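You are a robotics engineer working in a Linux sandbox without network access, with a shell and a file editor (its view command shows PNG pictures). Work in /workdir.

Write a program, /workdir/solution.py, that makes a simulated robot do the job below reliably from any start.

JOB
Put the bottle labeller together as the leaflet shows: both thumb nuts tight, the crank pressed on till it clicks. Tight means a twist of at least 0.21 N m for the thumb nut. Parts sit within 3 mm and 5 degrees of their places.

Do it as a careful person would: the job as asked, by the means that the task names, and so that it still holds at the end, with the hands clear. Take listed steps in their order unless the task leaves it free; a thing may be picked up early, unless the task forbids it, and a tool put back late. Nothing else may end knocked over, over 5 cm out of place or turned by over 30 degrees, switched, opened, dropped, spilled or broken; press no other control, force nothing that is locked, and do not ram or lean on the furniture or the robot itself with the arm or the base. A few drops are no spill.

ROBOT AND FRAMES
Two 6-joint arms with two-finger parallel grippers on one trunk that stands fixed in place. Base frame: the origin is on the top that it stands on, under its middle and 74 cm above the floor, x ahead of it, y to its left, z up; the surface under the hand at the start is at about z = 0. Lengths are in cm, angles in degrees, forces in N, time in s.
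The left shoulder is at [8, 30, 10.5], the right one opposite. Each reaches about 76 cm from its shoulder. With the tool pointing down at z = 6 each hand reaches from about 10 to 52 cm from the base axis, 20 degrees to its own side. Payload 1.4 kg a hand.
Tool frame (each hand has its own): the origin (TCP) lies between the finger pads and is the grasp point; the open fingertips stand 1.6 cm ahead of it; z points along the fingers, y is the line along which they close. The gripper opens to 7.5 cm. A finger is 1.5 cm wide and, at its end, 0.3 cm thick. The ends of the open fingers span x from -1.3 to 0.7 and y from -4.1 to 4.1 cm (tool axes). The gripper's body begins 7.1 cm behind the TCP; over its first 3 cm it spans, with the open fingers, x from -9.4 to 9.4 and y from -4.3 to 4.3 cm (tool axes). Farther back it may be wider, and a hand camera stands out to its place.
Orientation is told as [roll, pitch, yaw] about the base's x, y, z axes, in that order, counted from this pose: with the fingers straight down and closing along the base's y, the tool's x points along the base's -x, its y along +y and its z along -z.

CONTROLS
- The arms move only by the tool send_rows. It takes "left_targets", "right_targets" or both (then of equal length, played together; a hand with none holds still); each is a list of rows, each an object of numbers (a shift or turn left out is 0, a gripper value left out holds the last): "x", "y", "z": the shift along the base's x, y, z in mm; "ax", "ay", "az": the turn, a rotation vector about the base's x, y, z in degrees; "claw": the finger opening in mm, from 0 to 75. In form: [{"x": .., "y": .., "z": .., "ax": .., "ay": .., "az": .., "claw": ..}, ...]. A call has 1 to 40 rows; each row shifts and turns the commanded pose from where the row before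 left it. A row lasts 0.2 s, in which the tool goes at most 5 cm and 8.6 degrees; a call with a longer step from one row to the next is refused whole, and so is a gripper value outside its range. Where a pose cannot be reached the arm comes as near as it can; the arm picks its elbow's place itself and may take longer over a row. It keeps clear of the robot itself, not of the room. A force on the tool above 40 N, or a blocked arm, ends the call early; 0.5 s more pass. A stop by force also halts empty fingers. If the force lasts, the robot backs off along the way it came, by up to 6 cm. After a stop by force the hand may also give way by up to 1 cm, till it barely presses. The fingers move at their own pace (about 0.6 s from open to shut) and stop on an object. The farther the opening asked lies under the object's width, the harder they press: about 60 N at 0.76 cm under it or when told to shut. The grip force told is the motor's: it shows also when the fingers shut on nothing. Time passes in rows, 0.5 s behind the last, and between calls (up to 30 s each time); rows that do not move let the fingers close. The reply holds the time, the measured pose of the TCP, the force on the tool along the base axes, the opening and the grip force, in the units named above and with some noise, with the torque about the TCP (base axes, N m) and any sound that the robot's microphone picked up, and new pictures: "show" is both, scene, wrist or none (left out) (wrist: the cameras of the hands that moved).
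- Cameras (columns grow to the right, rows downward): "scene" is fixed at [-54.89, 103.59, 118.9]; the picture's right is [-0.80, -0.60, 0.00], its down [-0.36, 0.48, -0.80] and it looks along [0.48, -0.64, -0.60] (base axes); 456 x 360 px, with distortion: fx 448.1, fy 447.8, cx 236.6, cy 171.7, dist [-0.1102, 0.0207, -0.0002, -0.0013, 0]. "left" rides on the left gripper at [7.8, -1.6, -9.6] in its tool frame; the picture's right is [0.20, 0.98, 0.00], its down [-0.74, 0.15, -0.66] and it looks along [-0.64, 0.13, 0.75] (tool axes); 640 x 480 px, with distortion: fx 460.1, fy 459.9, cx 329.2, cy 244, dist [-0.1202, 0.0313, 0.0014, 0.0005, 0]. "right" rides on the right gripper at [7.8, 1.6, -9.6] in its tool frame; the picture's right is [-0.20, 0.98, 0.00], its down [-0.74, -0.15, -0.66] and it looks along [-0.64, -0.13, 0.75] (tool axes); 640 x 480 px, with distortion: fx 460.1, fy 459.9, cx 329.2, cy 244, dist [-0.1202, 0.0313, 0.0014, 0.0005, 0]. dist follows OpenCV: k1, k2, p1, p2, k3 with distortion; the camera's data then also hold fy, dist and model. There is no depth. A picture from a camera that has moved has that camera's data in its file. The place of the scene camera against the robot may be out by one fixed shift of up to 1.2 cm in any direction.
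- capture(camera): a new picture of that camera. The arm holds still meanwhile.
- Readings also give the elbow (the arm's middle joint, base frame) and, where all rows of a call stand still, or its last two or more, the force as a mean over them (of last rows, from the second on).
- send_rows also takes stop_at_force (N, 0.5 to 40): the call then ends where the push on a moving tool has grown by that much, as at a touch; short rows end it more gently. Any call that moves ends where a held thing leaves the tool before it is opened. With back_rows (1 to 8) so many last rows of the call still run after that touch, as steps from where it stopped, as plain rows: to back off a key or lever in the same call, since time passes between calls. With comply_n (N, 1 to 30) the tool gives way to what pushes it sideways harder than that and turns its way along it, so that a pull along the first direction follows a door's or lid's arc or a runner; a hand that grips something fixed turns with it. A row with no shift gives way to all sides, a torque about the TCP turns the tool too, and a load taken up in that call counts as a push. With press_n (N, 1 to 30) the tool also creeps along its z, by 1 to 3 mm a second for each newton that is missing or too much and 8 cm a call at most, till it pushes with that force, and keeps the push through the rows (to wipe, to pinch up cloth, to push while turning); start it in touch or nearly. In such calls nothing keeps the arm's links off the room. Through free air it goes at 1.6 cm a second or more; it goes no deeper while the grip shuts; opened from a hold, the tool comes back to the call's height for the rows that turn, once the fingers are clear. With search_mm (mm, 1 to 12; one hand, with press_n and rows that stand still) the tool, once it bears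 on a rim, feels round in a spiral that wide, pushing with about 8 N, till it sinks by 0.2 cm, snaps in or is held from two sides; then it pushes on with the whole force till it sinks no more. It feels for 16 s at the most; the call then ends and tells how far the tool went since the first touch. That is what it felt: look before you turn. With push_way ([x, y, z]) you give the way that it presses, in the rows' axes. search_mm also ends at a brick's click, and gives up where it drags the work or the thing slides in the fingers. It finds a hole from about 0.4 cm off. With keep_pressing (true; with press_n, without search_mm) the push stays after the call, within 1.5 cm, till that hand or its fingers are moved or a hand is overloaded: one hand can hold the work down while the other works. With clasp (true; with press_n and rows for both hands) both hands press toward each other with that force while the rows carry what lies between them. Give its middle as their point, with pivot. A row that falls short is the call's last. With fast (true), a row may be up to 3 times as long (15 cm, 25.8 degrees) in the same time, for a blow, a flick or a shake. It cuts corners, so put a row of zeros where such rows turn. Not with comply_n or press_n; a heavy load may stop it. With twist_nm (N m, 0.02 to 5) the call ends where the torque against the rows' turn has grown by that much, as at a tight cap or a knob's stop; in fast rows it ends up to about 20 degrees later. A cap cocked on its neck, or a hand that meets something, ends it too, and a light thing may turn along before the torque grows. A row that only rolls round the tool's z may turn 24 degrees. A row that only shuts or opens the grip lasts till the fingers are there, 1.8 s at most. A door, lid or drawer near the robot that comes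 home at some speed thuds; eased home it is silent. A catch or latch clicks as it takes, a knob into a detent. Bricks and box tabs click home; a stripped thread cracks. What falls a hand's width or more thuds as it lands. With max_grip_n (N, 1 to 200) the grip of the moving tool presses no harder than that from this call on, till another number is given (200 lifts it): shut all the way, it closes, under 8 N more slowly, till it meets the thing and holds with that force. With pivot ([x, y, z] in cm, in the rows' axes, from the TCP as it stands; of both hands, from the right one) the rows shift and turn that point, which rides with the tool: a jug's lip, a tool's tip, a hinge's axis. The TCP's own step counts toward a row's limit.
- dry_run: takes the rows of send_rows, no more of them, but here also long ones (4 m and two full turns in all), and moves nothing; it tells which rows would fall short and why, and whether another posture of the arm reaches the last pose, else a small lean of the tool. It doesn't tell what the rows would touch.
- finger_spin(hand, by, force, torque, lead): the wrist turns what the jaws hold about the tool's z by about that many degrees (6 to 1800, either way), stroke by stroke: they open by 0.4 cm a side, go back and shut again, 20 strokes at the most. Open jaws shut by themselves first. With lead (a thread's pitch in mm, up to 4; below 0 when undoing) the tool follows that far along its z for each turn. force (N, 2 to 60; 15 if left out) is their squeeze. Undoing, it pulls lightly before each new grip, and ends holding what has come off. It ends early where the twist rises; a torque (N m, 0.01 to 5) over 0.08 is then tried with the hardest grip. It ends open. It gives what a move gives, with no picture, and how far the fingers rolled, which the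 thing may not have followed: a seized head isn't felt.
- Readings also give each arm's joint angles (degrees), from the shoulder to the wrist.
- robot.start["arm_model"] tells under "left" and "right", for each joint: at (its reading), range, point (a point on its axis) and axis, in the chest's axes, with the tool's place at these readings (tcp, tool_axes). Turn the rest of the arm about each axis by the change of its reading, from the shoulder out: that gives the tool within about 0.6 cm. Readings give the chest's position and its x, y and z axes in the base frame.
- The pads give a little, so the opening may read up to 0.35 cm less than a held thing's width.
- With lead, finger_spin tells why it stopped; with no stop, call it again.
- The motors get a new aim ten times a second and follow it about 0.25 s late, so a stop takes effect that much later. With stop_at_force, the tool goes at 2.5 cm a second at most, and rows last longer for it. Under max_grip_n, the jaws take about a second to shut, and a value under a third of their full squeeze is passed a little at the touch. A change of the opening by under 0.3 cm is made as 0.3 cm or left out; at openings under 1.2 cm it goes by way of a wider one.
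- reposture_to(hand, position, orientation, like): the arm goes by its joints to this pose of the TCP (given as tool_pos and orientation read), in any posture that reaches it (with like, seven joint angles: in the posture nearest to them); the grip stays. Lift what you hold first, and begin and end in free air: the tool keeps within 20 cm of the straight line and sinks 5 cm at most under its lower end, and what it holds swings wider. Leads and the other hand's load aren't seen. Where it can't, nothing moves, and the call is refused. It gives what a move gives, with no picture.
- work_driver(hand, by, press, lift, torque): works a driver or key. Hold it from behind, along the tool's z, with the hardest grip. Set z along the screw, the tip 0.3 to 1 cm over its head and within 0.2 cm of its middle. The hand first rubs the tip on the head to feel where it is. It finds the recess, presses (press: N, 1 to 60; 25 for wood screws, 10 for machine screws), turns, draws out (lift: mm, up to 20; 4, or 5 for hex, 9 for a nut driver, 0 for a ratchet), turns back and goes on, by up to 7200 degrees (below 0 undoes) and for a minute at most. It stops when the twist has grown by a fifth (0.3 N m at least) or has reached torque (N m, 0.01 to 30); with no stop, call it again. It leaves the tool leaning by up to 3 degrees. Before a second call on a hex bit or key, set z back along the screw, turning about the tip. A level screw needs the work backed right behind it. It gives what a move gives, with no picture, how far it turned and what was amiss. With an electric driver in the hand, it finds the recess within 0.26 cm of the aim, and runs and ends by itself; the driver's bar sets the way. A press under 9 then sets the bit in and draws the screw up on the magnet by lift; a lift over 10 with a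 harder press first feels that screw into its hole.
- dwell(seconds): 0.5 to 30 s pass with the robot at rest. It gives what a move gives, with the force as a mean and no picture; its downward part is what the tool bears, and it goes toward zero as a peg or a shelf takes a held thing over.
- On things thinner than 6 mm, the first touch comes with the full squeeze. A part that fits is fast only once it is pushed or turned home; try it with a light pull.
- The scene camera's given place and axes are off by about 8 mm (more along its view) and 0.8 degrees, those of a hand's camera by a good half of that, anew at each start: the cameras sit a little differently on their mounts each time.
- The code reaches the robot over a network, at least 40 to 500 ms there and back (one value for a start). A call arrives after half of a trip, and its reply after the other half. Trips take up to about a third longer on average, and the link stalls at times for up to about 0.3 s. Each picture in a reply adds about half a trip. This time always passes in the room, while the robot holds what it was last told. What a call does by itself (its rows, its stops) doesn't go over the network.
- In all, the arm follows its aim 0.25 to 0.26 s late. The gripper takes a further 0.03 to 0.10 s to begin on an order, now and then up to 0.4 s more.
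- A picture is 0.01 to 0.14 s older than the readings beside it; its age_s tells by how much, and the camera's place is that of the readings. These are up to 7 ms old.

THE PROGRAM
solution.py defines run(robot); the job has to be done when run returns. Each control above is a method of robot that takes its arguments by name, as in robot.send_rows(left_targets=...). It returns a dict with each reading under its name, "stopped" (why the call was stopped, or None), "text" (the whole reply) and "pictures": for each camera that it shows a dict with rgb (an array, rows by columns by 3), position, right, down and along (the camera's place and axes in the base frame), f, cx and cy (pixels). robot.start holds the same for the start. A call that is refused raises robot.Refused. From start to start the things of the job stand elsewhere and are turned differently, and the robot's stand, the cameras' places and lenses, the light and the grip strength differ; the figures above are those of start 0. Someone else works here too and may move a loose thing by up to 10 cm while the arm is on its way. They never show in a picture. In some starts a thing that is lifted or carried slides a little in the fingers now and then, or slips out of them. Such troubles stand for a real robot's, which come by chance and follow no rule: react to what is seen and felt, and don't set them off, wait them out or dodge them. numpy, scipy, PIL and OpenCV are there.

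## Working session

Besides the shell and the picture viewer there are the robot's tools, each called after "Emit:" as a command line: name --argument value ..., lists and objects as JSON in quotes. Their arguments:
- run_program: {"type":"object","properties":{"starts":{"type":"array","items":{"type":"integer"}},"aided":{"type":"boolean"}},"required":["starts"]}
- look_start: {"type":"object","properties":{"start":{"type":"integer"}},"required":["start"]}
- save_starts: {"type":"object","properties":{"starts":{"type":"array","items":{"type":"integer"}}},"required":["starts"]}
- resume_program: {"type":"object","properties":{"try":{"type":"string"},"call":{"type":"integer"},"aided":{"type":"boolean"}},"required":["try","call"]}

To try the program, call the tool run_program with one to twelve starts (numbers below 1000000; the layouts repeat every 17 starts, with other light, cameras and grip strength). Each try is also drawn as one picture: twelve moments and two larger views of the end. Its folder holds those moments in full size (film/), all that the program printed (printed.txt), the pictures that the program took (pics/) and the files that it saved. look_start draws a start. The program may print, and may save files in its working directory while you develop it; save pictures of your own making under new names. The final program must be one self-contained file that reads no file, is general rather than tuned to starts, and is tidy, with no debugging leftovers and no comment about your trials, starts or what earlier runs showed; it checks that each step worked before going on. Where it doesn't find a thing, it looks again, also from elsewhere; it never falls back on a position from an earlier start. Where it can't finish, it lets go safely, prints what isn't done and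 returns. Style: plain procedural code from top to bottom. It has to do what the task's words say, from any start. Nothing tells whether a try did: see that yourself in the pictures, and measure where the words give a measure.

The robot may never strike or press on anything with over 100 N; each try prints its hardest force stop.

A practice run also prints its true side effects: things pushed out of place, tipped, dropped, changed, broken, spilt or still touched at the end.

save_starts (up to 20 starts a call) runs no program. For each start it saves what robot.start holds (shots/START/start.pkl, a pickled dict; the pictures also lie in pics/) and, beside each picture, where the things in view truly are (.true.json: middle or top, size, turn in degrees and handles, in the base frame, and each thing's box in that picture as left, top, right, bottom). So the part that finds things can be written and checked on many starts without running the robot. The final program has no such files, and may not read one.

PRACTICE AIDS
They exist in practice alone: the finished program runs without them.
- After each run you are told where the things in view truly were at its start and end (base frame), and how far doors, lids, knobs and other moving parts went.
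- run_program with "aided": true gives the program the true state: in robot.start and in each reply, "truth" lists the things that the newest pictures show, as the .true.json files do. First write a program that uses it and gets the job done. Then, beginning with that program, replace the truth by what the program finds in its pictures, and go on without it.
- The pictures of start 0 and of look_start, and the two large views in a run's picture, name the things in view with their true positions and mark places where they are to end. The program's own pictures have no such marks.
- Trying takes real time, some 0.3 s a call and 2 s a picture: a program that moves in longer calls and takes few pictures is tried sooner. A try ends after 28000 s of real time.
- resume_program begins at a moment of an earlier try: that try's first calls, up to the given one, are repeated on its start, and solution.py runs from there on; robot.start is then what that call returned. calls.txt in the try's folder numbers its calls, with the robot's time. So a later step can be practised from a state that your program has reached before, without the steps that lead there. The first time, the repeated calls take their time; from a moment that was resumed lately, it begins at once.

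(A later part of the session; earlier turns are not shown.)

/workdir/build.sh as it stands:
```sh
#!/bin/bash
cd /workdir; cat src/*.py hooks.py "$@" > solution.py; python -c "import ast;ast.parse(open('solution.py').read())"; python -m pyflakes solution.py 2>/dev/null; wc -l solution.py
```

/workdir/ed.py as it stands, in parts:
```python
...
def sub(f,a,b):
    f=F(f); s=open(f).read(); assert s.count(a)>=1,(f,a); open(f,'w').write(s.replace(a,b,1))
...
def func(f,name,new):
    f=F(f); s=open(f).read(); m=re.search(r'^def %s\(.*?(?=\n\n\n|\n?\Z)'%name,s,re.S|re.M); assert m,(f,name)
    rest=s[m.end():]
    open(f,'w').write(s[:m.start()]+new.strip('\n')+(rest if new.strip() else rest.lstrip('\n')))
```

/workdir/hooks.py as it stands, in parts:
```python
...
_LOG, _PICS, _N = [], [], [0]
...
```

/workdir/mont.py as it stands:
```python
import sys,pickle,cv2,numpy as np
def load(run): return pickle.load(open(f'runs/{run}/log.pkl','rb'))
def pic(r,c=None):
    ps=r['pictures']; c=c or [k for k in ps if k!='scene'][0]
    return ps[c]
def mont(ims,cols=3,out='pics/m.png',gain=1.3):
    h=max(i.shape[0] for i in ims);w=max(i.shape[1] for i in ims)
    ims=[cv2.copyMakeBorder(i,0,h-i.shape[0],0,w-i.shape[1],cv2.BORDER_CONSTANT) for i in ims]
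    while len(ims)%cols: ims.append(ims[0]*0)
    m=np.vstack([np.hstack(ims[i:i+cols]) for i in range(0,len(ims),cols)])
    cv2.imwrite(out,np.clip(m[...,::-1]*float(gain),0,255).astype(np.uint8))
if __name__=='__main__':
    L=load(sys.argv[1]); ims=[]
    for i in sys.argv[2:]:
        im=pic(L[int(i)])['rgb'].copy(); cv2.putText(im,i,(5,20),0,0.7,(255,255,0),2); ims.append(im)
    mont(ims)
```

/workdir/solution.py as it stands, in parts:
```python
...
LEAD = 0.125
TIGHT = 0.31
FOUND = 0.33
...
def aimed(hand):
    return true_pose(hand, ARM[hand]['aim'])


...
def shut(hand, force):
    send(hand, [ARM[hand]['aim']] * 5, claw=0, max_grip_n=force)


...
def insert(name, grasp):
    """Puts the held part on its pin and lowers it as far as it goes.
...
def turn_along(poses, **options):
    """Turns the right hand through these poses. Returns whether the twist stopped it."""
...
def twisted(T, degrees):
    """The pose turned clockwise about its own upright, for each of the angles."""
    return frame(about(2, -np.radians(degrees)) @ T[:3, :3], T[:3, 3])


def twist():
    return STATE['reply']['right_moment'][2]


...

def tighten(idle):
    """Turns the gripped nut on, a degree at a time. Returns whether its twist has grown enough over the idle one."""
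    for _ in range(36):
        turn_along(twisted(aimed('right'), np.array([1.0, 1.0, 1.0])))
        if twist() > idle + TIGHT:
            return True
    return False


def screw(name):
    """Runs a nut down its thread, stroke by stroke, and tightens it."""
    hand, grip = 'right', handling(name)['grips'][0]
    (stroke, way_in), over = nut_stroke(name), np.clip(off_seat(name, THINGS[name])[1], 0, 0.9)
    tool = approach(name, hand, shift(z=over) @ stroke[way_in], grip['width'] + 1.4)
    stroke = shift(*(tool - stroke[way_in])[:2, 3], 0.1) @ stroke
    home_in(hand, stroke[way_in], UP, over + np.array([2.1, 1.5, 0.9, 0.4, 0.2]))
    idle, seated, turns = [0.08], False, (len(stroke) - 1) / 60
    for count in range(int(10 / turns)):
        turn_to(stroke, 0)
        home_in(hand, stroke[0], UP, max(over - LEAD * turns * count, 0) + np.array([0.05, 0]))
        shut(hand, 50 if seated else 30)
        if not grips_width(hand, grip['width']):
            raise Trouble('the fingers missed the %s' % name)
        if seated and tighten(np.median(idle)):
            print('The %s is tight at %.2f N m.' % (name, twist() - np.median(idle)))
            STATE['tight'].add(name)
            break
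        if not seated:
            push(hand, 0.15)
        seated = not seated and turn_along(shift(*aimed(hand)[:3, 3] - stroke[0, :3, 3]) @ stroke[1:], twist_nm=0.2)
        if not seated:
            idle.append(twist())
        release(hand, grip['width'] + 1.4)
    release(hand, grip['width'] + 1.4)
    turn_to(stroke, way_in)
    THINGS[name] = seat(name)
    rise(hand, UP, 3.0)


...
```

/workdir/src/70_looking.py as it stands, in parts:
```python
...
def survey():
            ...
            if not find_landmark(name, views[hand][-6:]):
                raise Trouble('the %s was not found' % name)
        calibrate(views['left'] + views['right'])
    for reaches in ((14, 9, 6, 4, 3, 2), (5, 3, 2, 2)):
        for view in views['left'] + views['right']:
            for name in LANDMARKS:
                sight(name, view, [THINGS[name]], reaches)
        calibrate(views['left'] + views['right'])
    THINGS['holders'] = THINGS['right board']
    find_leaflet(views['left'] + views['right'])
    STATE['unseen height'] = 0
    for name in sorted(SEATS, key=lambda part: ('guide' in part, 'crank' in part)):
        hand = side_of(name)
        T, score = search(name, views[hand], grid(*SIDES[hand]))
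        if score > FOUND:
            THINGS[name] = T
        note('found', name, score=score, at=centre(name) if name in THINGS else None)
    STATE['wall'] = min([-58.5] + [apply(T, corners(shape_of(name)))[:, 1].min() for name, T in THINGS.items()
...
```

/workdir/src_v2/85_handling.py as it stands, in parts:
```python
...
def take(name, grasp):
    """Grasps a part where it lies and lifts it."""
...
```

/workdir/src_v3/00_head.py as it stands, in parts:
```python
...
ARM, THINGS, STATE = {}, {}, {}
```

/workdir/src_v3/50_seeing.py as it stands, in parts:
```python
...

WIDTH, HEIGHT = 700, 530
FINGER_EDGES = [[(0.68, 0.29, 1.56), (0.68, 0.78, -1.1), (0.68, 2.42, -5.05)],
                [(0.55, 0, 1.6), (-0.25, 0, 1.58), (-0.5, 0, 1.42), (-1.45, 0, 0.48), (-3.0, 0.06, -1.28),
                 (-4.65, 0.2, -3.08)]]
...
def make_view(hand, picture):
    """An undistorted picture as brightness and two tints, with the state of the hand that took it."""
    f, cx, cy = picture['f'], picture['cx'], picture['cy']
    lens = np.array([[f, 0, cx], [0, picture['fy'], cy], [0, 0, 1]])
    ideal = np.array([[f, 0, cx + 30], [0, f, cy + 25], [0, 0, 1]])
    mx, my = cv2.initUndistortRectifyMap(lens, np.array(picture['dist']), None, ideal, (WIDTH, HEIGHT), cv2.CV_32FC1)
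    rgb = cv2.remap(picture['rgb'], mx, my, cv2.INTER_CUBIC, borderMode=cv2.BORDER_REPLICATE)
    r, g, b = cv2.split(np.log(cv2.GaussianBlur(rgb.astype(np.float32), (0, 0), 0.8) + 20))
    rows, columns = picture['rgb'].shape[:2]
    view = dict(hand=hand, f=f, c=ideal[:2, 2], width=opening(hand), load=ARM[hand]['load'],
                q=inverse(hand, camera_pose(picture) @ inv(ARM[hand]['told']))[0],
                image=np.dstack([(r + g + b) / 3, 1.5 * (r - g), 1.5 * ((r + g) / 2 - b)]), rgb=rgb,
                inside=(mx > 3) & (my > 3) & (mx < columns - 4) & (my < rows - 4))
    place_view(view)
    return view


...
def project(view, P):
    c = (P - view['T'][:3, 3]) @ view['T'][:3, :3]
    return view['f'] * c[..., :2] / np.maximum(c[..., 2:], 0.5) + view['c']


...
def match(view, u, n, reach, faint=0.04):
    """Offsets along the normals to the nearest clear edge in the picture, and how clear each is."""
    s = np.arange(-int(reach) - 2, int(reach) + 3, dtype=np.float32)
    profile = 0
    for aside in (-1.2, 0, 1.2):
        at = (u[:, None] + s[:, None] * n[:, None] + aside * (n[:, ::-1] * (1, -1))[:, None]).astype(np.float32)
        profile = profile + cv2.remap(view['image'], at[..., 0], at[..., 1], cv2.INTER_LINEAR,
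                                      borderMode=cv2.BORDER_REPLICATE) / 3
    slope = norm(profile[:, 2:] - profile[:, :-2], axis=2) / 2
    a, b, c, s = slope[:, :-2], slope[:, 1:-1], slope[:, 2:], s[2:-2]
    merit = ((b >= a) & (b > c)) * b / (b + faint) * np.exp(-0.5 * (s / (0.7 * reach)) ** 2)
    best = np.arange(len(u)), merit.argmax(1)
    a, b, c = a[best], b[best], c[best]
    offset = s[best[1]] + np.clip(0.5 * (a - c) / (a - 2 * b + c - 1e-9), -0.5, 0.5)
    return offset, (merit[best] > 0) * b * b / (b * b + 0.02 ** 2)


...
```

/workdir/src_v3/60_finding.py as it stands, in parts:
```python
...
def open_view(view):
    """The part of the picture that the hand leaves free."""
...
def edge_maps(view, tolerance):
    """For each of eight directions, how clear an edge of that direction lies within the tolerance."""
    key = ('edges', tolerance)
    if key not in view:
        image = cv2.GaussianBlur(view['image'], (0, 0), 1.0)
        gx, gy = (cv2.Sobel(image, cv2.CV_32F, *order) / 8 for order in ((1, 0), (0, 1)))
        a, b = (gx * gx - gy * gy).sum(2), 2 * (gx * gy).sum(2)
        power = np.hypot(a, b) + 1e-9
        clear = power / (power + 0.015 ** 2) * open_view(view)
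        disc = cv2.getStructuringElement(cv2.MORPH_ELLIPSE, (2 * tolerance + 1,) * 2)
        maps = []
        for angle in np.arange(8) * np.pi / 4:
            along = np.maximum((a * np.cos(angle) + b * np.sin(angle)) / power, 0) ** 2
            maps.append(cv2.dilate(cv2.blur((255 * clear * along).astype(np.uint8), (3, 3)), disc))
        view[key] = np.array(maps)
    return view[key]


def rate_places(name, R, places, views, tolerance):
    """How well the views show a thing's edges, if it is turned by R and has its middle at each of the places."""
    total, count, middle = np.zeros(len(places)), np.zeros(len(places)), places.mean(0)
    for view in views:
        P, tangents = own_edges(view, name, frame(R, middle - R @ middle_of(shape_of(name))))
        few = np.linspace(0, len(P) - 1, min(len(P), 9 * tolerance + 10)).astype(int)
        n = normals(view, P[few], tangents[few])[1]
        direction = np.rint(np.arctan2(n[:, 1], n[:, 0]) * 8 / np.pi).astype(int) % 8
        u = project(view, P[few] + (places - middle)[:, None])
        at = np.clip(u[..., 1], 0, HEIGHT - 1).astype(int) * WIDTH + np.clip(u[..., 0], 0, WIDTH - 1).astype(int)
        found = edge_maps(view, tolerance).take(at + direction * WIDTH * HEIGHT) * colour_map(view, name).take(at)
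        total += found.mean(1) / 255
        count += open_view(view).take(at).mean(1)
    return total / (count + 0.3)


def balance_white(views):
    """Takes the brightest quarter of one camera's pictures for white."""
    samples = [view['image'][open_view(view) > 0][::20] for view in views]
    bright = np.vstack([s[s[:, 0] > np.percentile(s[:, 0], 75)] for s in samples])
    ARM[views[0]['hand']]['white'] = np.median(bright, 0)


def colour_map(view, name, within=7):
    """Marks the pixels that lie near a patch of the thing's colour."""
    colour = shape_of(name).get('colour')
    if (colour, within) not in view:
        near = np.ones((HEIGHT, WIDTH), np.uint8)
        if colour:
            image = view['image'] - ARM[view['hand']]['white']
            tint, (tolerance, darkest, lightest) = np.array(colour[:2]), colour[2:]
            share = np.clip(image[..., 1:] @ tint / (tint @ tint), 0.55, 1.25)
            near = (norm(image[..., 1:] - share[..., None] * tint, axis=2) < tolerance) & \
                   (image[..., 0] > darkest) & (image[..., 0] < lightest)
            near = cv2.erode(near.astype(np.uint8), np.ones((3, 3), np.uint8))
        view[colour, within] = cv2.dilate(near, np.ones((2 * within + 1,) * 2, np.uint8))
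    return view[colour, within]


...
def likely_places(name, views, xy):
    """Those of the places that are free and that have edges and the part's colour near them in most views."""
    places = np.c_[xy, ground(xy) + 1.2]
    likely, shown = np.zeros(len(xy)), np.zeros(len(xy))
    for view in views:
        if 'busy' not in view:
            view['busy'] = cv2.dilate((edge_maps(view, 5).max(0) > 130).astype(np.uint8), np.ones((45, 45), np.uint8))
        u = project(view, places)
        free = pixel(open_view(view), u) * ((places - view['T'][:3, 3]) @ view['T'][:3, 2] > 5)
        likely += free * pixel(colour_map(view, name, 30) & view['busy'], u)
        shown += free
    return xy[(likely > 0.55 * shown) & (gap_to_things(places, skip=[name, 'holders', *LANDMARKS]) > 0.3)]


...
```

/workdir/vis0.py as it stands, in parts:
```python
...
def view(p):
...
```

```bash
cd /workdir && cat src/80_planning.py hooks.py lg.sh ed.py
```

```text
# ---------------------------------------------------------------- grasps
# A grip is a frame of the tool in the part's frame: the fingers close across a point of the part,
# leaning about their closing line. A part's symmetries give further grasps with the same grip.

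PADS = (((0, 0, 0.8), 0), ((0.2, 0, 1.2), 1.2))
TIPS = (((0.45, 0, 1.38), 2.5), ((-0.25, 0, 1.25), 2.5))
BRIM = (((0.1, 0, 1.8), 2.5),)


def grips(point, width, tilts, yaws=(0,), rolls=(0,), pads=PADS, cost=0.0):
    found = []
    for pad, extra in pads:
        for roll, yaw, tilt in np.radians([(roll, yaw, tilt) for roll in rolls for yaw in yaws for tilt in tilts]):
            pose = frame(about(0, roll) @ about(2, yaw) @ about(1, tilt) @ DOWN, point) @ shift(*-np.array(pad))
            found.append(dict(pose=pose, width=width, open=min(7.5, width + (1.2 if extra else 1.8)),
                              cost=cost + extra + 1.2 * abs(tilt)))
    return found


def symmetries(count, height=None):
    """Turns about a part's axis, also with the part upside down if a height is given."""
    turns = frame(about(2, np.arange(count) * 2 * np.pi / count))
    return turns if height is None else np.vstack([turns, turns @ frame(about(1, np.pi), (0, 0, height))])


SLIGHT, STEEP = (0, -12, 12, -24, 24, -36, 36), (0, -15, 15, -30, 30, -42, 42, -52, 52, -62, 62, -75, 75, -90, 90)
HANDLING = {
    'reel plate': dict(grips=grips((0, 0, 1.55), 3.7, SLIGHT), same=symmetries(24), force=40),
    'label reel': dict(grips=grips((0, 0, 3.4), 5.8, STEEP), same=symmetries(24, 4.5), force=20),
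    'reel cover': dict(grips=grips((0, 0, 1.95), 2.58, SLIGHT), same=symmetries(24), force=40),
    'thumb nut': dict(grips=grips((0, 0, 1.05), 2.96, (-6,) + STEEP), same=symmetries(24), force=40),
    'guide roller': dict(grips=grips((0, 0, 4.0), 2.2, STEEP), same=symmetries(24, 5), force=50),
    'press roller': dict(grips=grips((0, 0, 4.0), 3.2, STEEP), same=symmetries(24, 5), force=50),
    'bridge bar': dict(grips=grips((0, 0, 0.5), 2.6, SLIGHT, (90,)), same=symmetries(2, 0.8), force=60, twist=0.03),
    'peel plate': dict(grips=grips((0, 0, 4.6), 0.5, SLIGHT) + grips((0, 0, 4.6), 4.0, STEEP, (90,), cost=1.0)
                       + grips((0, 0.1, 4.6), 4.0, STEEP, (90, -90), pads=TIPS),
                       same=symmetries(2, 5.6), force=50, twist=0.04, hop=0.11),
    'winding spool': dict(grips=grips((0, 0, 5.25), 5.2, STEEP[:11], range(0, 90, 15)), same=symmetries(4, 5.4), force=60, twist=0.2),
    'crank': dict(grips=grips((0, 0, 1.3), 2.4, SLIGHT, (0, 180)) + grips((4, 0, 3.3), 1.52, STEEP, (90, -90))
                  + grips((0, 0, 0.95), 1.9, STEEP[:9], (0, 180), (90, -90), PADS + BRIM),
                  same=symmetries(1), force=60),
}
RELAY_COST = 5.0


def handling(name):
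    return HANDLING[name.rstrip(' 12')]


def way_out(tool):
    """The steepest way that lies in the plane of the fingers."""
    closing = tool[..., :3, 1]
    return unit(UP - closing * closing[..., 2:])


def canonical(name, T):
    """The same pose, with a round part turned about its axis so that its y axis lies level."""
    if len(handling(name)['same']) < 24 or T[2, 2] ** 2 > 0.9999:
        return T
    return T @ frame(about(2, np.arctan2(T[2, 1], T[2, 0])))


def view_cost(name, eyes):
    """How badly the place where a part enters shows from these eyes: too flat, too steep or behind something."""
    mouth = apply(seat(name), entry_of(name) * UP)
    rays = unit(eyes - mouth)
    slope = np.degrees(np.arcsin(rays[:, 2]))
    gaps = gap_to_things(mouth + np.arange(2, 9)[:, None, None] * rays, [name]).min(0)
    return np.maximum(35 - slope, 0) / 12 + np.maximum(slope - 62, 0) / 12 + np.clip(1.2 - gaps, 0, 1.5)


def rate_grasps(name, T, seated=False):
    """For each hand and grip, the cost of the best grasp of a part that lies at T, and the tool's pose for it."""
    how, known, rated = handling(name), THINGS.get(name), []
    heights = (0, 1.5, entry_of(name) + HOVER if seated else 3.5)
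    swivels = seated and name == 'crank'
    THINGS[name], same = T, symmetries(24) if swivels else how['same']
    tools = canonical(name, T) @ same @ np.array([grip['pose'] for grip in how['grips']])[:, None]
    sizes = [(grip['open'], grip['width']) for grip in how['grips']]
    for hand in ARM:
        poses = frame(t=np.array(heights)[:, None, None, None] * way_out(tools)) @ tools
        q, margin = solve(hand, poses)
        across = tools[..., 1, 3] > 8 if hand == 'right' else tools[..., 1, 3] < -16
        fair = (margin.min(0) > 3) & (tools[..., 2, 2] < -0.3) & (np.abs(tools[..., 2, 1]) < 0.5) & ~across
        costs = np.where(fair, 6 / np.maximum(margin.min(0), 3) + 2 * np.abs(tools[..., 2, 1]), np.inf)
        costs += 0.5 * swivels * np.abs(yaw_of(same))
        if seated:
            costs[fair] += view_cost(name, (poses[-1] @ ARM[hand]['mount'])[fair][:, :3, 3])
        for shunned in STATE['shunned']:
            alike = (tools[..., :3, :3] * shunned[:3, :3]).sum((-1, -2)) > 2.85
            costs += 2.0 * (alike & (norm((tools - shunned)[..., :2, 3], axis=-1) < 4))
        for level in q:
            for size in set(sizes):
                among = np.isfinite(costs) & np.array([other == size for other in sizes])[:, None]
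                if among.any():
                    gaps = np.minimum(clearance(hand, level[among], size[0], [name] * swivels),
                                      clearance(hand, level[among], size[1], [name]))
                    costs[among] += np.where(gaps > 0.03, 0.4 / (np.clip(gaps, 0, 0.8) + 0.1) - 0.44, np.inf)
        rated += [dict(hand=hand, grip=grip, cost=row.min(), tool=choices[row.argmin()])
                  for grip, row, choices in zip(how['grips'], costs, tools)]
    THINGS[name] = known
    if known is None:
        del THINGS[name]
    return rated


def best_move(source, target):
    """The cheapest way to take a part from one pose to another with one grip: its cost and both grasps."""
    return min(((a['cost'] + b['cost'] + a['grip']['cost'], a, b) for a, b in zip(source, target)), key=lambda m: m[0])


def free_spots(name, count=2):
    """Level, free places on the table between the arms, where a part can be set down."""
    xy, shape = grid(14, 30, -30, 6, 1), shape_of(name)
    reach = norm(corners(shape)[:, :2] - middle_of(shape)[:2], axis=1).max() + 0.8
    level = np.ptp(ground(xy[:, None] + reach * circle(0, 0, 1, 0, 0.4)[:, :2]), axis=1) == 0
    room = gap_to_things(np.c_[xy, np.full(len(xy), 6.0)], skip=[name]) + np.minimum(
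        gap_to_things(np.c_[xy, np.full(len(xy), 2.0)], skip=[name], table=False) - reach, 4)
    merit, spots = np.where(level, room - 0.25 * norm(xy - (20, -8), axis=1), -99), []
    for _ in range(count):
        best = xy[merit.argmax()]
        merit[norm(xy - best, axis=1) < 7] = -99
        spots.append(np.r_[best, ground(best[None])])
    return spots


def resting_at(name, R, spot):
    rim = corners(shape_of(name)) @ R.T
    return frame(R, spot - np.r_[(R @ middle_of(shape_of(name)))[:2], rim[:, 2].min()])


def nut_stroke(name):
    """The right tool's poses on a seated nut along the longest turn that the arm can make, and where to come in."""
    grip = handling(name)['grips'][0]
    tools = seat(name) @ frame(about(2, -np.radians(np.arange(0, 720, 6)))) @ grip['pose']
    q, margin = solve('right', frame(t=np.outer((0, 1.2, 4), UP))[:, None] @ tools)
    gaps = clearance('right', q[0], grip['open'], [name, 'deck', 'reel cover', 'bridge bar'])
    run = max(np.split(np.arange(120), np.flatnonzero((margin[:2].min(0) < 3.5) | (gaps < 0.3))), key=len)[1:]
    if len(run) < 12:
        raise Trouble('the right hand has no room to turn the %s' % name)
    return tools[run], np.argmax(np.minimum(margin[2, run[:-8]], 9) - 0.02 * np.arange(len(run) - 8))


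def plan(name):
    """The next move of a part: the grasp where it lies, the grasp where it goes, and whether that is its seat."""
    T, goal = THINGS[name], seat(name)
    here = rate_grasps(name, T)
    there = rate_grasps(name, goal, seated=True)
    if 'nut' in name:
        stroke, way_in = nut_stroke(name)
        for grasp in there:
            square = grasp['grip'] is handling(name)['grips'][0] and grasp['hand'] == 'right'
            grasp.update(cost=0 if square else np.inf, tool=stroke[way_in])
    best = (*best_move(here, there), True)
    spots = free_spots(name)
    stands = []
    if best[0] > RELAY_COST + 2 and name not in ('crank', 'peel plate'):
        yaws = [0] if is_round(shape_of(name)) else np.radians([0, 45, 90, 135])
        for pose in [resting_at(name, about(2, yaw), spot) for spot in spots for yaw in yaws]:
            grasps = rate_grasps(name, pose)
            stands.append((grasps, best_move(grasps, there)[0] + RELAY_COST))
            cost, take, put = best_move(here, grasps)
            best = min(best, (cost + stands[-1][1], take, put, False), key=lambda move: move[0])
    if best[0] > (2 if stands else 1) * RELAY_COST + 4 and abs(T[2, 2]) < 0.5:
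        lying = T[:3, :3] if name == 'crank' else upright(T[:3, :3] @ unit(T[2, :3] * (1, 1, 0))) @ T[:3, :3]
        for yaw in np.radians(np.arange(0, 360, 30)):
            grasps = rate_grasps(name, resting_at(name, about(2, yaw) @ lying, spots[0]))
            rest = min(best_move(grasps, target)[0] + cost for target, cost in stands + [(there, 0)])
            cost, take, put = best_move(here, grasps)
            best = min(best, (cost + RELAY_COST + rest, take, put, False), key=lambda move: move[0])
    if not np.isfinite(best[0]):
        raise Trouble('no grasp was found for the %s' % name)
    return best


# ---------------------------------------------------------------- DEV
import pickle, time, traceback, copy
_LOG, _PICS, _N = [], [], [0]
def _fmt(k, v):
    if isinstance(v, np.ndarray) and v.shape == (6,): v = v * [10, 10, 10, 57.3, 57.3, 57.3]; return k + '=[' + ' '.join('%.1f' % x for x in v) + ']'
    if isinstance(v, np.ndarray): return k + '=[' + ' '.join('%.2f' % x for x in v.ravel()) + ']'
    if isinstance(v, (float, np.floating)): return '%s=%.2f' % (k, v)
    return '%s=%s' % (k, v)
def note(tag, name, view=None, items=(), **k):
    line = '%4d %6.0f %s %s ' % (_N[0], STATE['reply']['time_s'], tag, name) + ' '.join(_fmt(a, b) for a, b in k.items())
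    if view is not None:
        line += ' pic%d' % view['id']; _PICS[view['id']].setdefault('items', []).extend(items)
    open('log.txt', 'a').write(line + '\n')
_make_view = make_view
def make_view(hand, picture):
    v = _make_view(hand, picture); v['id'] = len(_PICS)
    _PICS.append(dict(hand=hand, picture={**picture, 'rgb': cv2.imencode('.jpg', picture['rgb'], [1, 97, cv2.IMWRITE_JPEG_SAMPLING_FACTOR, cv2.IMWRITE_JPEG_SAMPLING_FACTOR_444])[1]}, width=v['width'], call=_N[0],
                      load=v['load'] and dict(name=v['load']['name'], pose=v['load']['pose'].copy()), things=dict(THINGS)))
    return v
class _Robot:
    def __init__(s, r): s.r = r; s.start = r.start; s.Refused = r.Refused
    def __getattr__(s, n):
        def f(**k):
            if time.time() - _T0[0] > globals().get('_LIMIT', 3300): raise RuntimeError('dev time limit')
            _N[0] += 1; r = getattr(s.r, n)(**k)
            _LOG.append(dict(n=_N[0], control=n, args=k, aim={h: ARM[h]['aim'].copy() for h in ARM}, reply={a: b for a, b in r.items() if a != 'pictures'}))
            extra = {a: b for a, b in r.items() if b is not None and not a.startswith(('left_', 'right_', 'chest', 'left joints', 'right joints')) and a not in ('time_s', 'text', 'pictures', 'truth')}
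            if extra and n != 'capture': open('log.txt', 'a').write('%4d ! %s\n' % (_N[0], extra))
            return r
        return f
def _dump(robot):
    pickle.dump(dict(log=_LOG, pics=_PICS, arm={h: {k: v for k, v in a.items() if k != 'view'} for h, a in ARM.items()}, things=THINGS, wall=STATE['wall'], snap=_SNAP), open('dev.pkl', 'wb'))
_SNAP, _RESUME = {}, None
_mount = mount
def _state():
    return pickle.dumps(dict(arm={h: {k: ({a: b for a, b in v.items() if a in ('hand', 'f', 'c', 'width', 'load', 'q', 'inside', 'T', 'tool')} if k == 'view' else v) for k, v in a.items()} for h, a in ARM.items()},
        things=THINGS, state={k: v for k, v in STATE.items() if k not in ('robot', 'reply', 'sightings')}))
def mount(name):
    if not any(a['load'] for a in ARM.values()): _SNAP[name, _N[0]] = _state()
    note('mount', name, real=time.time() - _T0[0]); _dump(None)
    _mount(name)
_T0 = [0]
def _resumed(robot):
    import zlib, base64
    name, n, blob = _RESUME; S = pickle.loads(zlib.decompress(base64.b64decode(blob))); _N[0] = n
    ARM.update(S['arm']); THINGS.update(S['things']); STATE.update(S['state'], robot=robot, reply=robot.start, shunned=[])
    left = list(SEATS)[list(SEATS).index(name):]
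    left = [n for n in left if n not in globals().get('_SKIP', ())][:globals().get('_COUNT', 99)]
    while left and managed(mount, globals().get('_TRIES', 5), left[0]): left.pop(0)
    for hand in ARM: managed(park, 2, hand)
    print('left', left)
_run = run
def run(robot):
    t0 = _T0[0] = time.time()
    try: (_resumed if _RESUME else _run)(_Robot(robot))
    except Exception: print(traceback.format_exc()[-1500:])
    finally: _dump(robot); print('real %.0f s, %d calls, %d pics' % (time.time() - t0, _N[0], len(_PICS)))
#!/bin/bash
grep -v -E "^(left_|right_(elbow|joint|moment|mean|force|finger)|chest|right joints|left joints)" runs/$1/log.txt | cut -c1-200
import re
def sub(f,a,b):
    f=F(f); s=open(f).read(); assert s.count(a)>=1,(f,a); open(f,'w').write(s.replace(a,b,1))
def F(f):
    import glob; return glob.glob('/workdir/src/%s*.py'%f)[0]
def func(f,name,new):
    f=F(f); s=open(f).read(); m=re.search(r'^def %s\(.*?(?=\n\n\n|\n?\Z)'%name,s,re.S|re.M); assert m,(f,name)
    rest=s[m.end():]
    open(f,'w').write(s[:m.start()]+new.strip('\n')+(rest if new.strip() else rest.lstrip('\n')))
```

```bash
cd /workdir && cat > /tmp/e.py <<'EOF'
import sys; sys.path.insert(0,'/workdir')
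from ed import *
func('85','tighten','''
def tighten(idle):
    """Turns the gripped nut on in small steps. Returns the greatest twist, beyond the idle one, that lasted."""
    twists, most = [0, 0], 0
    while most < TIGHT + 0.16 and len(twists) < 28:
        turn_along(twisted(aimed('right'), np.array([2.0, 2.0, 2.0])))
        twists.append(twist() - idle)
        most = max(most, np.median(twists[-3:]))
    return most
''')
sub('85','''        shut(hand, 50 if seated else 30)''','''        shut(hand, 60 if seated else 30)''')
sub('85','''        if seated and tighten(np.median(idle)):
            print('The %s is tight at %.2f N m.' % (name, twist() - np.median(idle)))
''','''        reached = tighten(np.median(idle)) if seated else 0
        if reached > TIGHT + 0.08:
            print('The %s is tight at %.2f N m.' % (name, reached))
''')
sub('20','TIGHT = 0.31','TIGHT = 0.21')
EOF
python /tmp/e.py && ./build.sh && sed -i 's/_LIMIT., 3300/_LIMIT'"'"', 3600/' hooks.py && ./build.sh && grep -n "_LIMIT" solution.py
```

```text
1918 solution.py
1918 solution.py
1885:            if time.time() - _T0[0] > globals().get('_LIMIT', 3600): raise RuntimeError('dev time limit')
```

Emit:
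run_program --starts '[205,206,207,208,209,210,212,213,214,215,216,218]'

```text
start 205: the simulator could not run this start; take another

start 206: the simulator could not run this start; take another

start 207: the simulator could not run this start; take another

start 208: the simulator could not run this start; take another

start 209: the simulator could not run this start; take another

start 210: the simulator could not run this start; take another

start 212: the simulator could not run this start; take another

start 213: the simulator could not run this start; take another

start 214: the simulator could not run this start; take another

start 215: the simulator could not run this start; take another

start 216: the simulator could not run this start; take another

start 218: the program did not end by itself; ended at 128 s after 57 calls; force stops 0; side effects: none; picture: runs/016_start218/film.png
truly, at the start (base frame, cm): reel plate middle [43.4, 20.3, 1.9], turned 79.0 degrees; label reel middle [24.7, 25.3, 3.1], turned 174.0 degrees; guide roller middle [26.9, -55.6, 3.3], turned -175.0 degrees; guide roller middle [33.8, -54.6, 3.3], turned 93.0 degrees; press roller middle [45.8, -49.6, 3.3], turned -24.0 degrees; bridge bar middle [25.6, -42.3, 2.0], turned -89.0 degrees; peel plate middle [42.3, -53.1, 3.6], turned -89.0 degrees; winding spool middle [44.4, -40.9, 3.5], turned -134.0 degrees; thumb nut middle [48.5, 10.1, 0.7], turned 5.0 degrees; crank middle [34.0, -44.7, 1.8], turned 170.0 degrees; parts board middle [31.7, 16.5, 0.4], turned -105.0 degrees; parts board middle [34.7, -44.2, 1.1], turned -89.0 degrees; leaflet middle [61.3, -7.2, 13.3], turned -90.0 degrees
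truly, at the end (base frame, cm): reel plate middle [43.4, 20.3, 1.9], turned 79.0 degrees; label reel middle [24.7, 25.3, 3.1], turned 174.0 degrees; reel cover middle [36.5, 8.0, 1.9], turned -105.0 degrees; guide roller middle [26.9, -55.6, 3.3], turned -175.0 degrees; guide roller middle [33.8, -54.6, 3.3], turned 93.0 degrees; press roller middle [45.8, -49.6, 3.3], turned -24.0 degrees; bridge bar middle [25.6, -42.3, 2.0], turned -89.0 degrees; peel plate middle [42.3, -53.1, 3.6], turned -89.0 degrees; winding spool middle [44.4, -40.9, 3.5], turned -134.0 degrees; thumb nut middle [27.8, 11.0, 1.5], turned -129.0 degrees; thumb nut middle [48.5, 10.1, 0.7], turned 5.0 degrees; crank middle [34.0, -44.7, 1.8], turned 170.0 degrees; parts board middle [31.7, 16.5, 0.4], turned -105.0 degrees; parts board middle [34.7, -44.2, 1.1], turned -89.0 degrees; leaflet middle [61.3, -7.2, 13.3], turned -90.0 degrees; labeller deck middle [34.5, -15.0, 4.8], turned -90.0 degrees
```

```bash
cd /workdir; ls -d runs/016*; ls -la runs/016_start218; tail -5 runs/016_start218/printed.txt; tail -3 runs/016_start218/calls.txt | cut -c1-200; cat runs/016_start218/log.txt | tail; free -m; df -h /workdir /tmp; nproc; ps aux --sort=-rss | head
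```

```text
runs/016_start205
runs/016_start206
runs/016_start207
runs/016_start208
runs/016_start209
runs/016_start210
runs/016_start212
runs/016_start213
runs/016_start214
runs/016_start215
runs/016_start216
runs/016_start218
total 1064
drwxr-xr-x  4 agent agent   4096 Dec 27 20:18 .
drwxr-xr-x 41 agent agent   4096 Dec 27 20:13 ..
-rw-r--r--  1 agent agent   1086 Jan  1  1970 calls.txt
drwxr-xr-x  2 agent agent   4096 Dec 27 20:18 film
-rw-r--r--  1 agent agent 968591 Jan  1  1970 film.png
-rw-r--r--  1 agent agent    185 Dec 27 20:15 log.txt
drwxr-xr-x  2 agent agent   4096 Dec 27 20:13 pics
-rw-r--r--  1 agent agent      0 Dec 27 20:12 printed.txt
-rw-r--r--  1 agent agent  91455 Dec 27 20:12 solution.py
55 124.9 s capture
56 127.9 s send_rows
57 128.0 s capture
  57    128 found reel plate score=0.73 at=[44.45 20.11 1.85]
  57    128 found label reel score=0.78 at=[25.71 25.47 3.19]
  57    128 found reel cover score=0.77 at=[37.29 7.85 1.86]
               total        used        free      shared  buff/cache   available
Mem:            3984         285        3787          13          71        3699
Swap:              0           0           0
Filesystem      Size  Used Avail Use% Mounted on
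/dev/vda        252G  3.7G   78G   5% /
/dev/vda        252G  3.7G   78G   5% /
2
USER       PID %CPU %MEM    VSZ   RSS TTY      STAT START   TIME COMMAND
root         1  0.4  0.3  66336 13976 ?        S<Ll 15:00   1:34 /process_api --firecracker-init --addr 0.0.0.0:2024 --max-ws-buffer-size 32768 --block-local-connections --log-vsock-port 5002 --control-vsock-port 5001 --listen-vsock-port 2024 --tcp-readiness-only --auth-required
agent    16567  0.0  0.1   7112  4208 ?        R    20:28   0:00 ps aux --sort=-rss
agent    16553  0.0  0.0   6032  3248 ?        S    20:28   0:00 bash /dev/fd/3
agent    16568  0.0  0.0   7696  3212 ?        S    20:28   0:00 head
agent      444  0.0  0.0   6032  3192 ?        Ss   15:00   0:00 bash /dev/fd/3
agent    16554  0.0  0.0   5772  2888 ?        S    20:28   0:00 bash /dev/fd/3
root         2  0.0  0.0      0     0 ?        S    15:00   0:00 [kthreadd]
```

```bash
cd /workdir && cat fake.py | head -60; echo ----; cat dev.py; echo ----; cat t31.py | head -40; ls runs/014_start102 runs/014_start102/pics | head -20; du -sh runs/014_start102/dev.pkl
```

```text
import sys,pickle,numpy as np
ns={}; exec(open('solution.py').read(),ns)
from scipy.spatial.transform import Rotation as Ro
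class R:
    def __init__(s): s.start=pickle.load(open('shots/3/start.pkl','rb')); s.r=dict(s.start); s.n=0
    def send_rows(s,**k):
        for h in('left','right'):
            for row in k.get(h+'_targets',[]):
                s.n+=1
                d=np.array([row.get(a,0) for a in 'xyz']); a=np.array([row.get(a,0) for a in('ax','ay','az')])
                assert np.linalg.norm(d)<=50 and np.linalg.norm(a)<=8.6,(d,a)
                s.r[h+'_tool_pos']=np.array(s.r[h+'_tool_pos'])+d/10
                s.r[h+'_orientation']=(Ro.from_rotvec(a,degrees=True)*Ro.from_euler('xyz',s.r[h+'_orientation'],degrees=True)).as_euler('xyz',degrees=True)
        return dict(s.r)
    def capture(s,camera): return {**s.r,'pictures':{}}
r=R(); ns['run'](r); print(r.n,len(ns['LOG']))
----
import glob,pickle,cv2,numpy as np
from mont import mont
np.set_printoptions(precision=2,suppress=True,linewidth=200)
for f in sorted(glob.glob('/workdir/src/*.py')): exec(compile(open(f).read(),f,'exec'))
def draw(v,items,s=1,crop=None,gain=1.5):
    im=cv2.resize(np.clip(v['rgb']*float(gain),0,255).astype(np.uint8),None,fx=s,fy=s,interpolation=cv2.INTER_CUBIC); c=None
    for name,T in items:
        u=outline(v,name,T)[1]
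        if c is None: c=project(v,apply(T,middle_of(shape_of(name))))*s
        for a in np.rint((u+.5)*s-.5).astype(int): im[max(a[1],0):a[1]+1+(s>2),max(a[0],0):a[0]+1+(s>2)]=(255,0,255)
    if crop: im=cv2.getRectSubPix(im,(crop,crop),(float(round(c[0]))+.5,float(round(c[1]))+.5))
    return im
def explore_views(run):
    L=pickle.load(open(f'/workdir/runs/{run}/log.pkl','rb')); THINGS.clear()
    STATE.update({'reply':L[0],'wall':-59,'unseen height':0})
    for h in('right','left'): set_up_arm(h,L[0])
    V=[]
    for r in L[1:]:
        STATE['reply']=r['read']; h=r['hand']; v=make_view(h,r['pictures'][h]); v.update(tag=r['tag'],of=r.get('of'),truth=r['truth'])
        if r['tag']=='park': ARM[h]['mount'],s=fit_mount(v); place_view(v); print(h,'mount',s.round(2),change(ARM[h]['told'],ARM[h]['mount'],ARM[h]['told'][:3,3]))
        V.append(v)
    return L,V
def calibrated(run):
    L,V=explore_views(run); A,T=pickle.load(open(f'/workdir/runs/{run}/cal.pkl','rb')); ARM.update(A); THINGS.update(T)
    for v in V: place_view(v)
    return L,V
def note(*a,**k): pass
def load_run(run):
    D=pickle.load(open(f'/workdir/runs/{run}/dev.pkl','rb')); ARM.clear(); ARM.update(D['arm']); THINGS.clear(); THINGS.update(D['things'])
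    STATE.update({'wall':D['wall'],'unseen height':0,'sightings':[],'last seen':{},'shunned':[]}); STATE['D']=D
    return D
def view_at(i,restore=True):
    p=STATE['D']['pics'][i]; h=p['hand']; STATE['reply']={h+'_gripper_width':p['width']}; ARM[h]['load']=p['load']
    v=make_view(h,{**p['picture'],'rgb':cv2.imdecode(p['picture']['rgb'],1)}); v['id']=i; v['items']=p.get('items',[]); v['call']=p['call']
    if restore: THINGS.clear(); THINGS.update(p['things'])
    return v
def show(run,ids,cols=3,s=1,crop=None,allthings=False,gain=1.4,plain=False):
    load_run(run); ims=[]
    for i in ids:
        v=view_at(i); it=list(THINGS.items()) if allthings else v['items']
        if crop and not it: it=[('deck',THINGS['deck'])]
        im=draw(v,[] if plain else it,s,crop,gain) if s>=1 else cv2.resize(draw(v,it,1,None,gain),None,fx=s,fy=s,interpolation=cv2.INTER_AREA)
        cv2.putText(im,str(i),(5,20),0,.7,(255,255,0),2); ims.append(im)
    mont(ims,cols,gain=1)
----
from dev import *
import sys
def snap(run,name):
    D=load_run(run); k=[k for k in D['snap'] if k[0]==name or str(k[1])==name][0]; S=pickle.loads(D['snap'][k])
    ARM.update(S['arm']); THINGS.clear(); THINGS.update(S['things']); STATE.update(S['state']); return D
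if __name__=='__main__':
  for s in (102,104,107,109,111,115):
    snap('014_start%d'%s,'thumb nut 1'); name='thumb nut 1'
    print(s,'leaflet',centre('leaflet').round(1) if 'leaflet' in THINGS else None,'wall',round(STATE['wall'],1),'missing',[n for n in SEATS if n not in THINGS],len(nut_stroke(name)[0])*6)
    if s==111:
        print({k:centre(k).round(0).tolist() for k in THINGS})
        grip = handling(name)['grips'][0]
        tools = seat(name) @ frame(about(2, -np.radians(np.arange(0, 360, 12)))) @ grip['pose']
        q, margin = solve('right', frame(t=np.outer((0, 1.2, 4), UP))[:, None] @ tools)
        print(margin[:2].min(0).round()); print(clearance('right', q[0], grip['open'], [name, 'deck', 'reel cover', 'bridge bar']))
runs/014_start102:
calls.txt
dev.pkl
film
film.png
log.txt
pics
printed.txt
solution.py

runs/014_start102/pics:
000_left.json
000_left.png
000_right.json
000_right.png
000_scene.json
000_scene.png
002_right.json
002_right.png
005_left.json
35M	runs/014_start102/dev.pkl
```

```bash
cd /workdir && cp -r src src_v4 && cat > /tmp/e.py <<'EOF'
import sys; sys.path.insert(0,'/workdir')
from ed import *
sub('50','WIDTH, HEIGHT = 700, 530\n','WIDTH, HEIGHT = 700, 530\nLEVELS = 4096\n')
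sub('50','''    rows, columns = picture['rgb'].shape[:2]
''','''    image = np.dstack([(r + g + b) / 3, 1.5 * (r - g), 1.5 * ((r + g) / 2 - b)])
    rows, columns = picture['rgb'].shape[:2]
''')
sub('50','''                image=np.dstack([(r + g + b) / 3, 1.5 * (r - g), 1.5 * ((r + g) / 2 - b)]), rgb=rgb,
                inside=(mx > 3) & (my > 3) & (mx < columns - 4) & (my < rows - 4))
''','''                image=(LEVELS * image).astype(np.int16),
                inside=(mx > 3) & (my > 3) & (mx < columns - 4) & (my < rows - 4))
''')
func('50','pixel','''
def shades(view):
    return view['image'].astype(np.float32) / LEVELS


def halved(image):
    return image[1::2, 1::2].copy()


def pixel(image, u):
    """The values of an image, or of a halved one, at the pixels u, and zero outside it."""
    column, row, step = np.rint(u[..., 0]).astype(int), np.rint(u[..., 1]).astype(int), HEIGHT // len(image)
    inside = (column >= 0) & (column < WIDTH) & (row >= 0) & (row < HEIGHT)
    return image[row * inside // step, column * inside // step] * inside
''')
sub('50','borderMode=cv2.BORDER_REPLICATE) / 3\n','borderMode=cv2.BORDER_REPLICATE) / (3 * LEVELS)\n')
sub('60',"cv2.GaussianBlur(view['image'], (0, 0), 1.0)","cv2.GaussianBlur(shades(view), (0, 0), 1.0)")
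sub('60',"maps.append(cv2.dilate(cv2.blur((255 * clear * along).astype(np.uint8), (3, 3)), disc))","maps.append(halved(cv2.dilate(cv2.blur((255 * clear * along).astype(np.uint8), (3, 3)), disc)))")
sub('60','''        u = project(view, P[few] + (places - middle)[:, None])
        at = np.clip(u[..., 1], 0, HEIGHT - 1).astype(int) * WIDTH + np.clip(u[..., 0], 0, WIDTH - 1).astype(int)
        found = edge_maps(view, tolerance).take(at + direction * WIDTH * HEIGHT) * colour_map(view, name).take(at)
        total += found.mean(1) / 255
        count += open_view(view).take(at).mean(1)
''','''        u, free = project(view, P[few] + (places - middle)[:, None]) / 2, halved(open_view(view))
        at = np.ravel_multi_index((u[..., 1].astype(int), u[..., 0].astype(int)), free.shape, 'clip')
        found = edge_maps(view, tolerance).take(at + direction * free.size) * colour_map(view, name).take(at)
        total += found.mean(1) / 255
        count += free.take(at).mean(1)
''')
sub('60',"samples = [view['image'][open_view(view) > 0][::20] for view in views]","samples = [shades(view)[open_view(view) > 0][::20].copy() for view in views]")
sub('60',"image = view['image'] - ARM[view['hand']]['white']","image = shades(view) - ARM[view['hand']]['white']")
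sub('60',"view[colour, within] = cv2.dilate(near, np.ones((2 * within + 1,) * 2, np.uint8))","view[colour, within] = halved(cv2.dilate(near, np.ones((2 * within + 1,) * 2, np.uint8)))")
sub('60',"np.ones((45, 45), np.uint8))","np.ones((23, 23), np.uint8))")
sub('70',"    THINGS['holders'] = THINGS['right board']\n","    STATE['sightings'].clear()\n    THINGS['holders'] = THINGS['right board']\n")
EOF
python /tmp/e.py; grep -n "\['image'\]" src/*.py; python t32.py src 014_start102 & python t32.py src 014_start107; wait
```

```text
src/50_seeing.py:51:    return view['image'].astype(np.float32) / LEVELS
src/50_seeing.py:169:        profile = profile + cv2.remap(view['image'], at[..., 0], at[..., 1], cv2.INTER_LINEAR,
base (93, 93)
cpu 53 rss (247, 263) deck [ 34.14 -20.05   4.79] leaflet [ 60.2 -13.4  13.3]
rpl 0.80 [42.5, 22.9, 1.8]; lre 0.80 [32.2, 0.0, 3.1]; rco 0.77 [20.2, 5.4, 1.6]; t1 0.80 [25.7, 22.8, 0.8]; pro 0.79 [29.9, -52.9, 3.1]; bba 0.69 [22.2, -49.2, 1.5]; t2 0.77 [40.0, 1.5, 1.5]; ppl 0.64 [39.2, -59.2, 3.5]; wsp 0.67 [36.8, -41.3, 3.5]; ccr 0.57 [42.4, -52.0, 1.7]; g1 0.68 [27.5, -57.6, 3.5]; g2 0.64 [27.2, -62.6, 3.4]
base (93, 93)
cpu 59 rss (248, 265) deck [ 34.52 -14.98   4.79] leaflet [60.8 -6.8 13.2]
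rpl 0.68 [48.2, 25.8, 1.8]; lre 0.77 [24.8, 25.0, 3.2]; rco 0.78 [45.1, 11.9, 1.9]; t1 0.70 [20.7, 17.3, 0.8]; pro 0.78 [24.0, -55.7, 3.1]; bba 0.65 [23.8, -44.1, 1.9]; t2 0.54 [38.5, 28.3, 1.0]; ppl 0.67 [41.0, -54.1, 3.5]; wsp 0.69 [35.7, -43.0, 3.4]; ccr 0.44 [44.0, -57.1, 2.0]; g1 0.73 [34.0, -33.9, 3.3]; g2 0.67 [48.7, -41.1, 2.5]
```

```bash
cd /workdir && cat >> dev.py <<'EOF'
_make_view0=make_view
def make_view(hand,picture):
    v=_make_view0(hand,picture); f,cx,cy=picture['f'],picture['cx'],picture['cy']
    mx,my=cv2.initUndistortRectifyMap(np.array([[f,0,cx],[0,picture['fy'],cy],[0,0,1]]),np.array(picture['dist']),None,np.array([[f,0,cx+30],[0,f,cy+25],[0,0,1]]),(WIDTH,HEIGHT),cv2.CV_32FC1)
    v['rgb']=cv2.remap(picture['rgb'],mx,my,cv2.INTER_CUBIC,borderMode=cv2.BORDER_REPLICATE); return v
EOF
python - <<'EOF'
s=open('/workdir/hooks.py').read()
s=s.replace("print('real %.0f s, %d calls, %d pics' % (time.time() - t0, _N[0], len(_PICS)))","print('real %.0f s, cpu %.0f s, %d MB, %d calls, %d pics' % (time.time() - t0, time.process_time(), __import__('resource').getrusage(0).ru_maxrss // 1024, _N[0], len(_PICS)))").replace("'_LIMIT', 3600","'_LIMIT', 4500")
open('/workdir/hooks.py','w').write(s)
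EOF
./build.sh
```

```text
1929 solution.py
```

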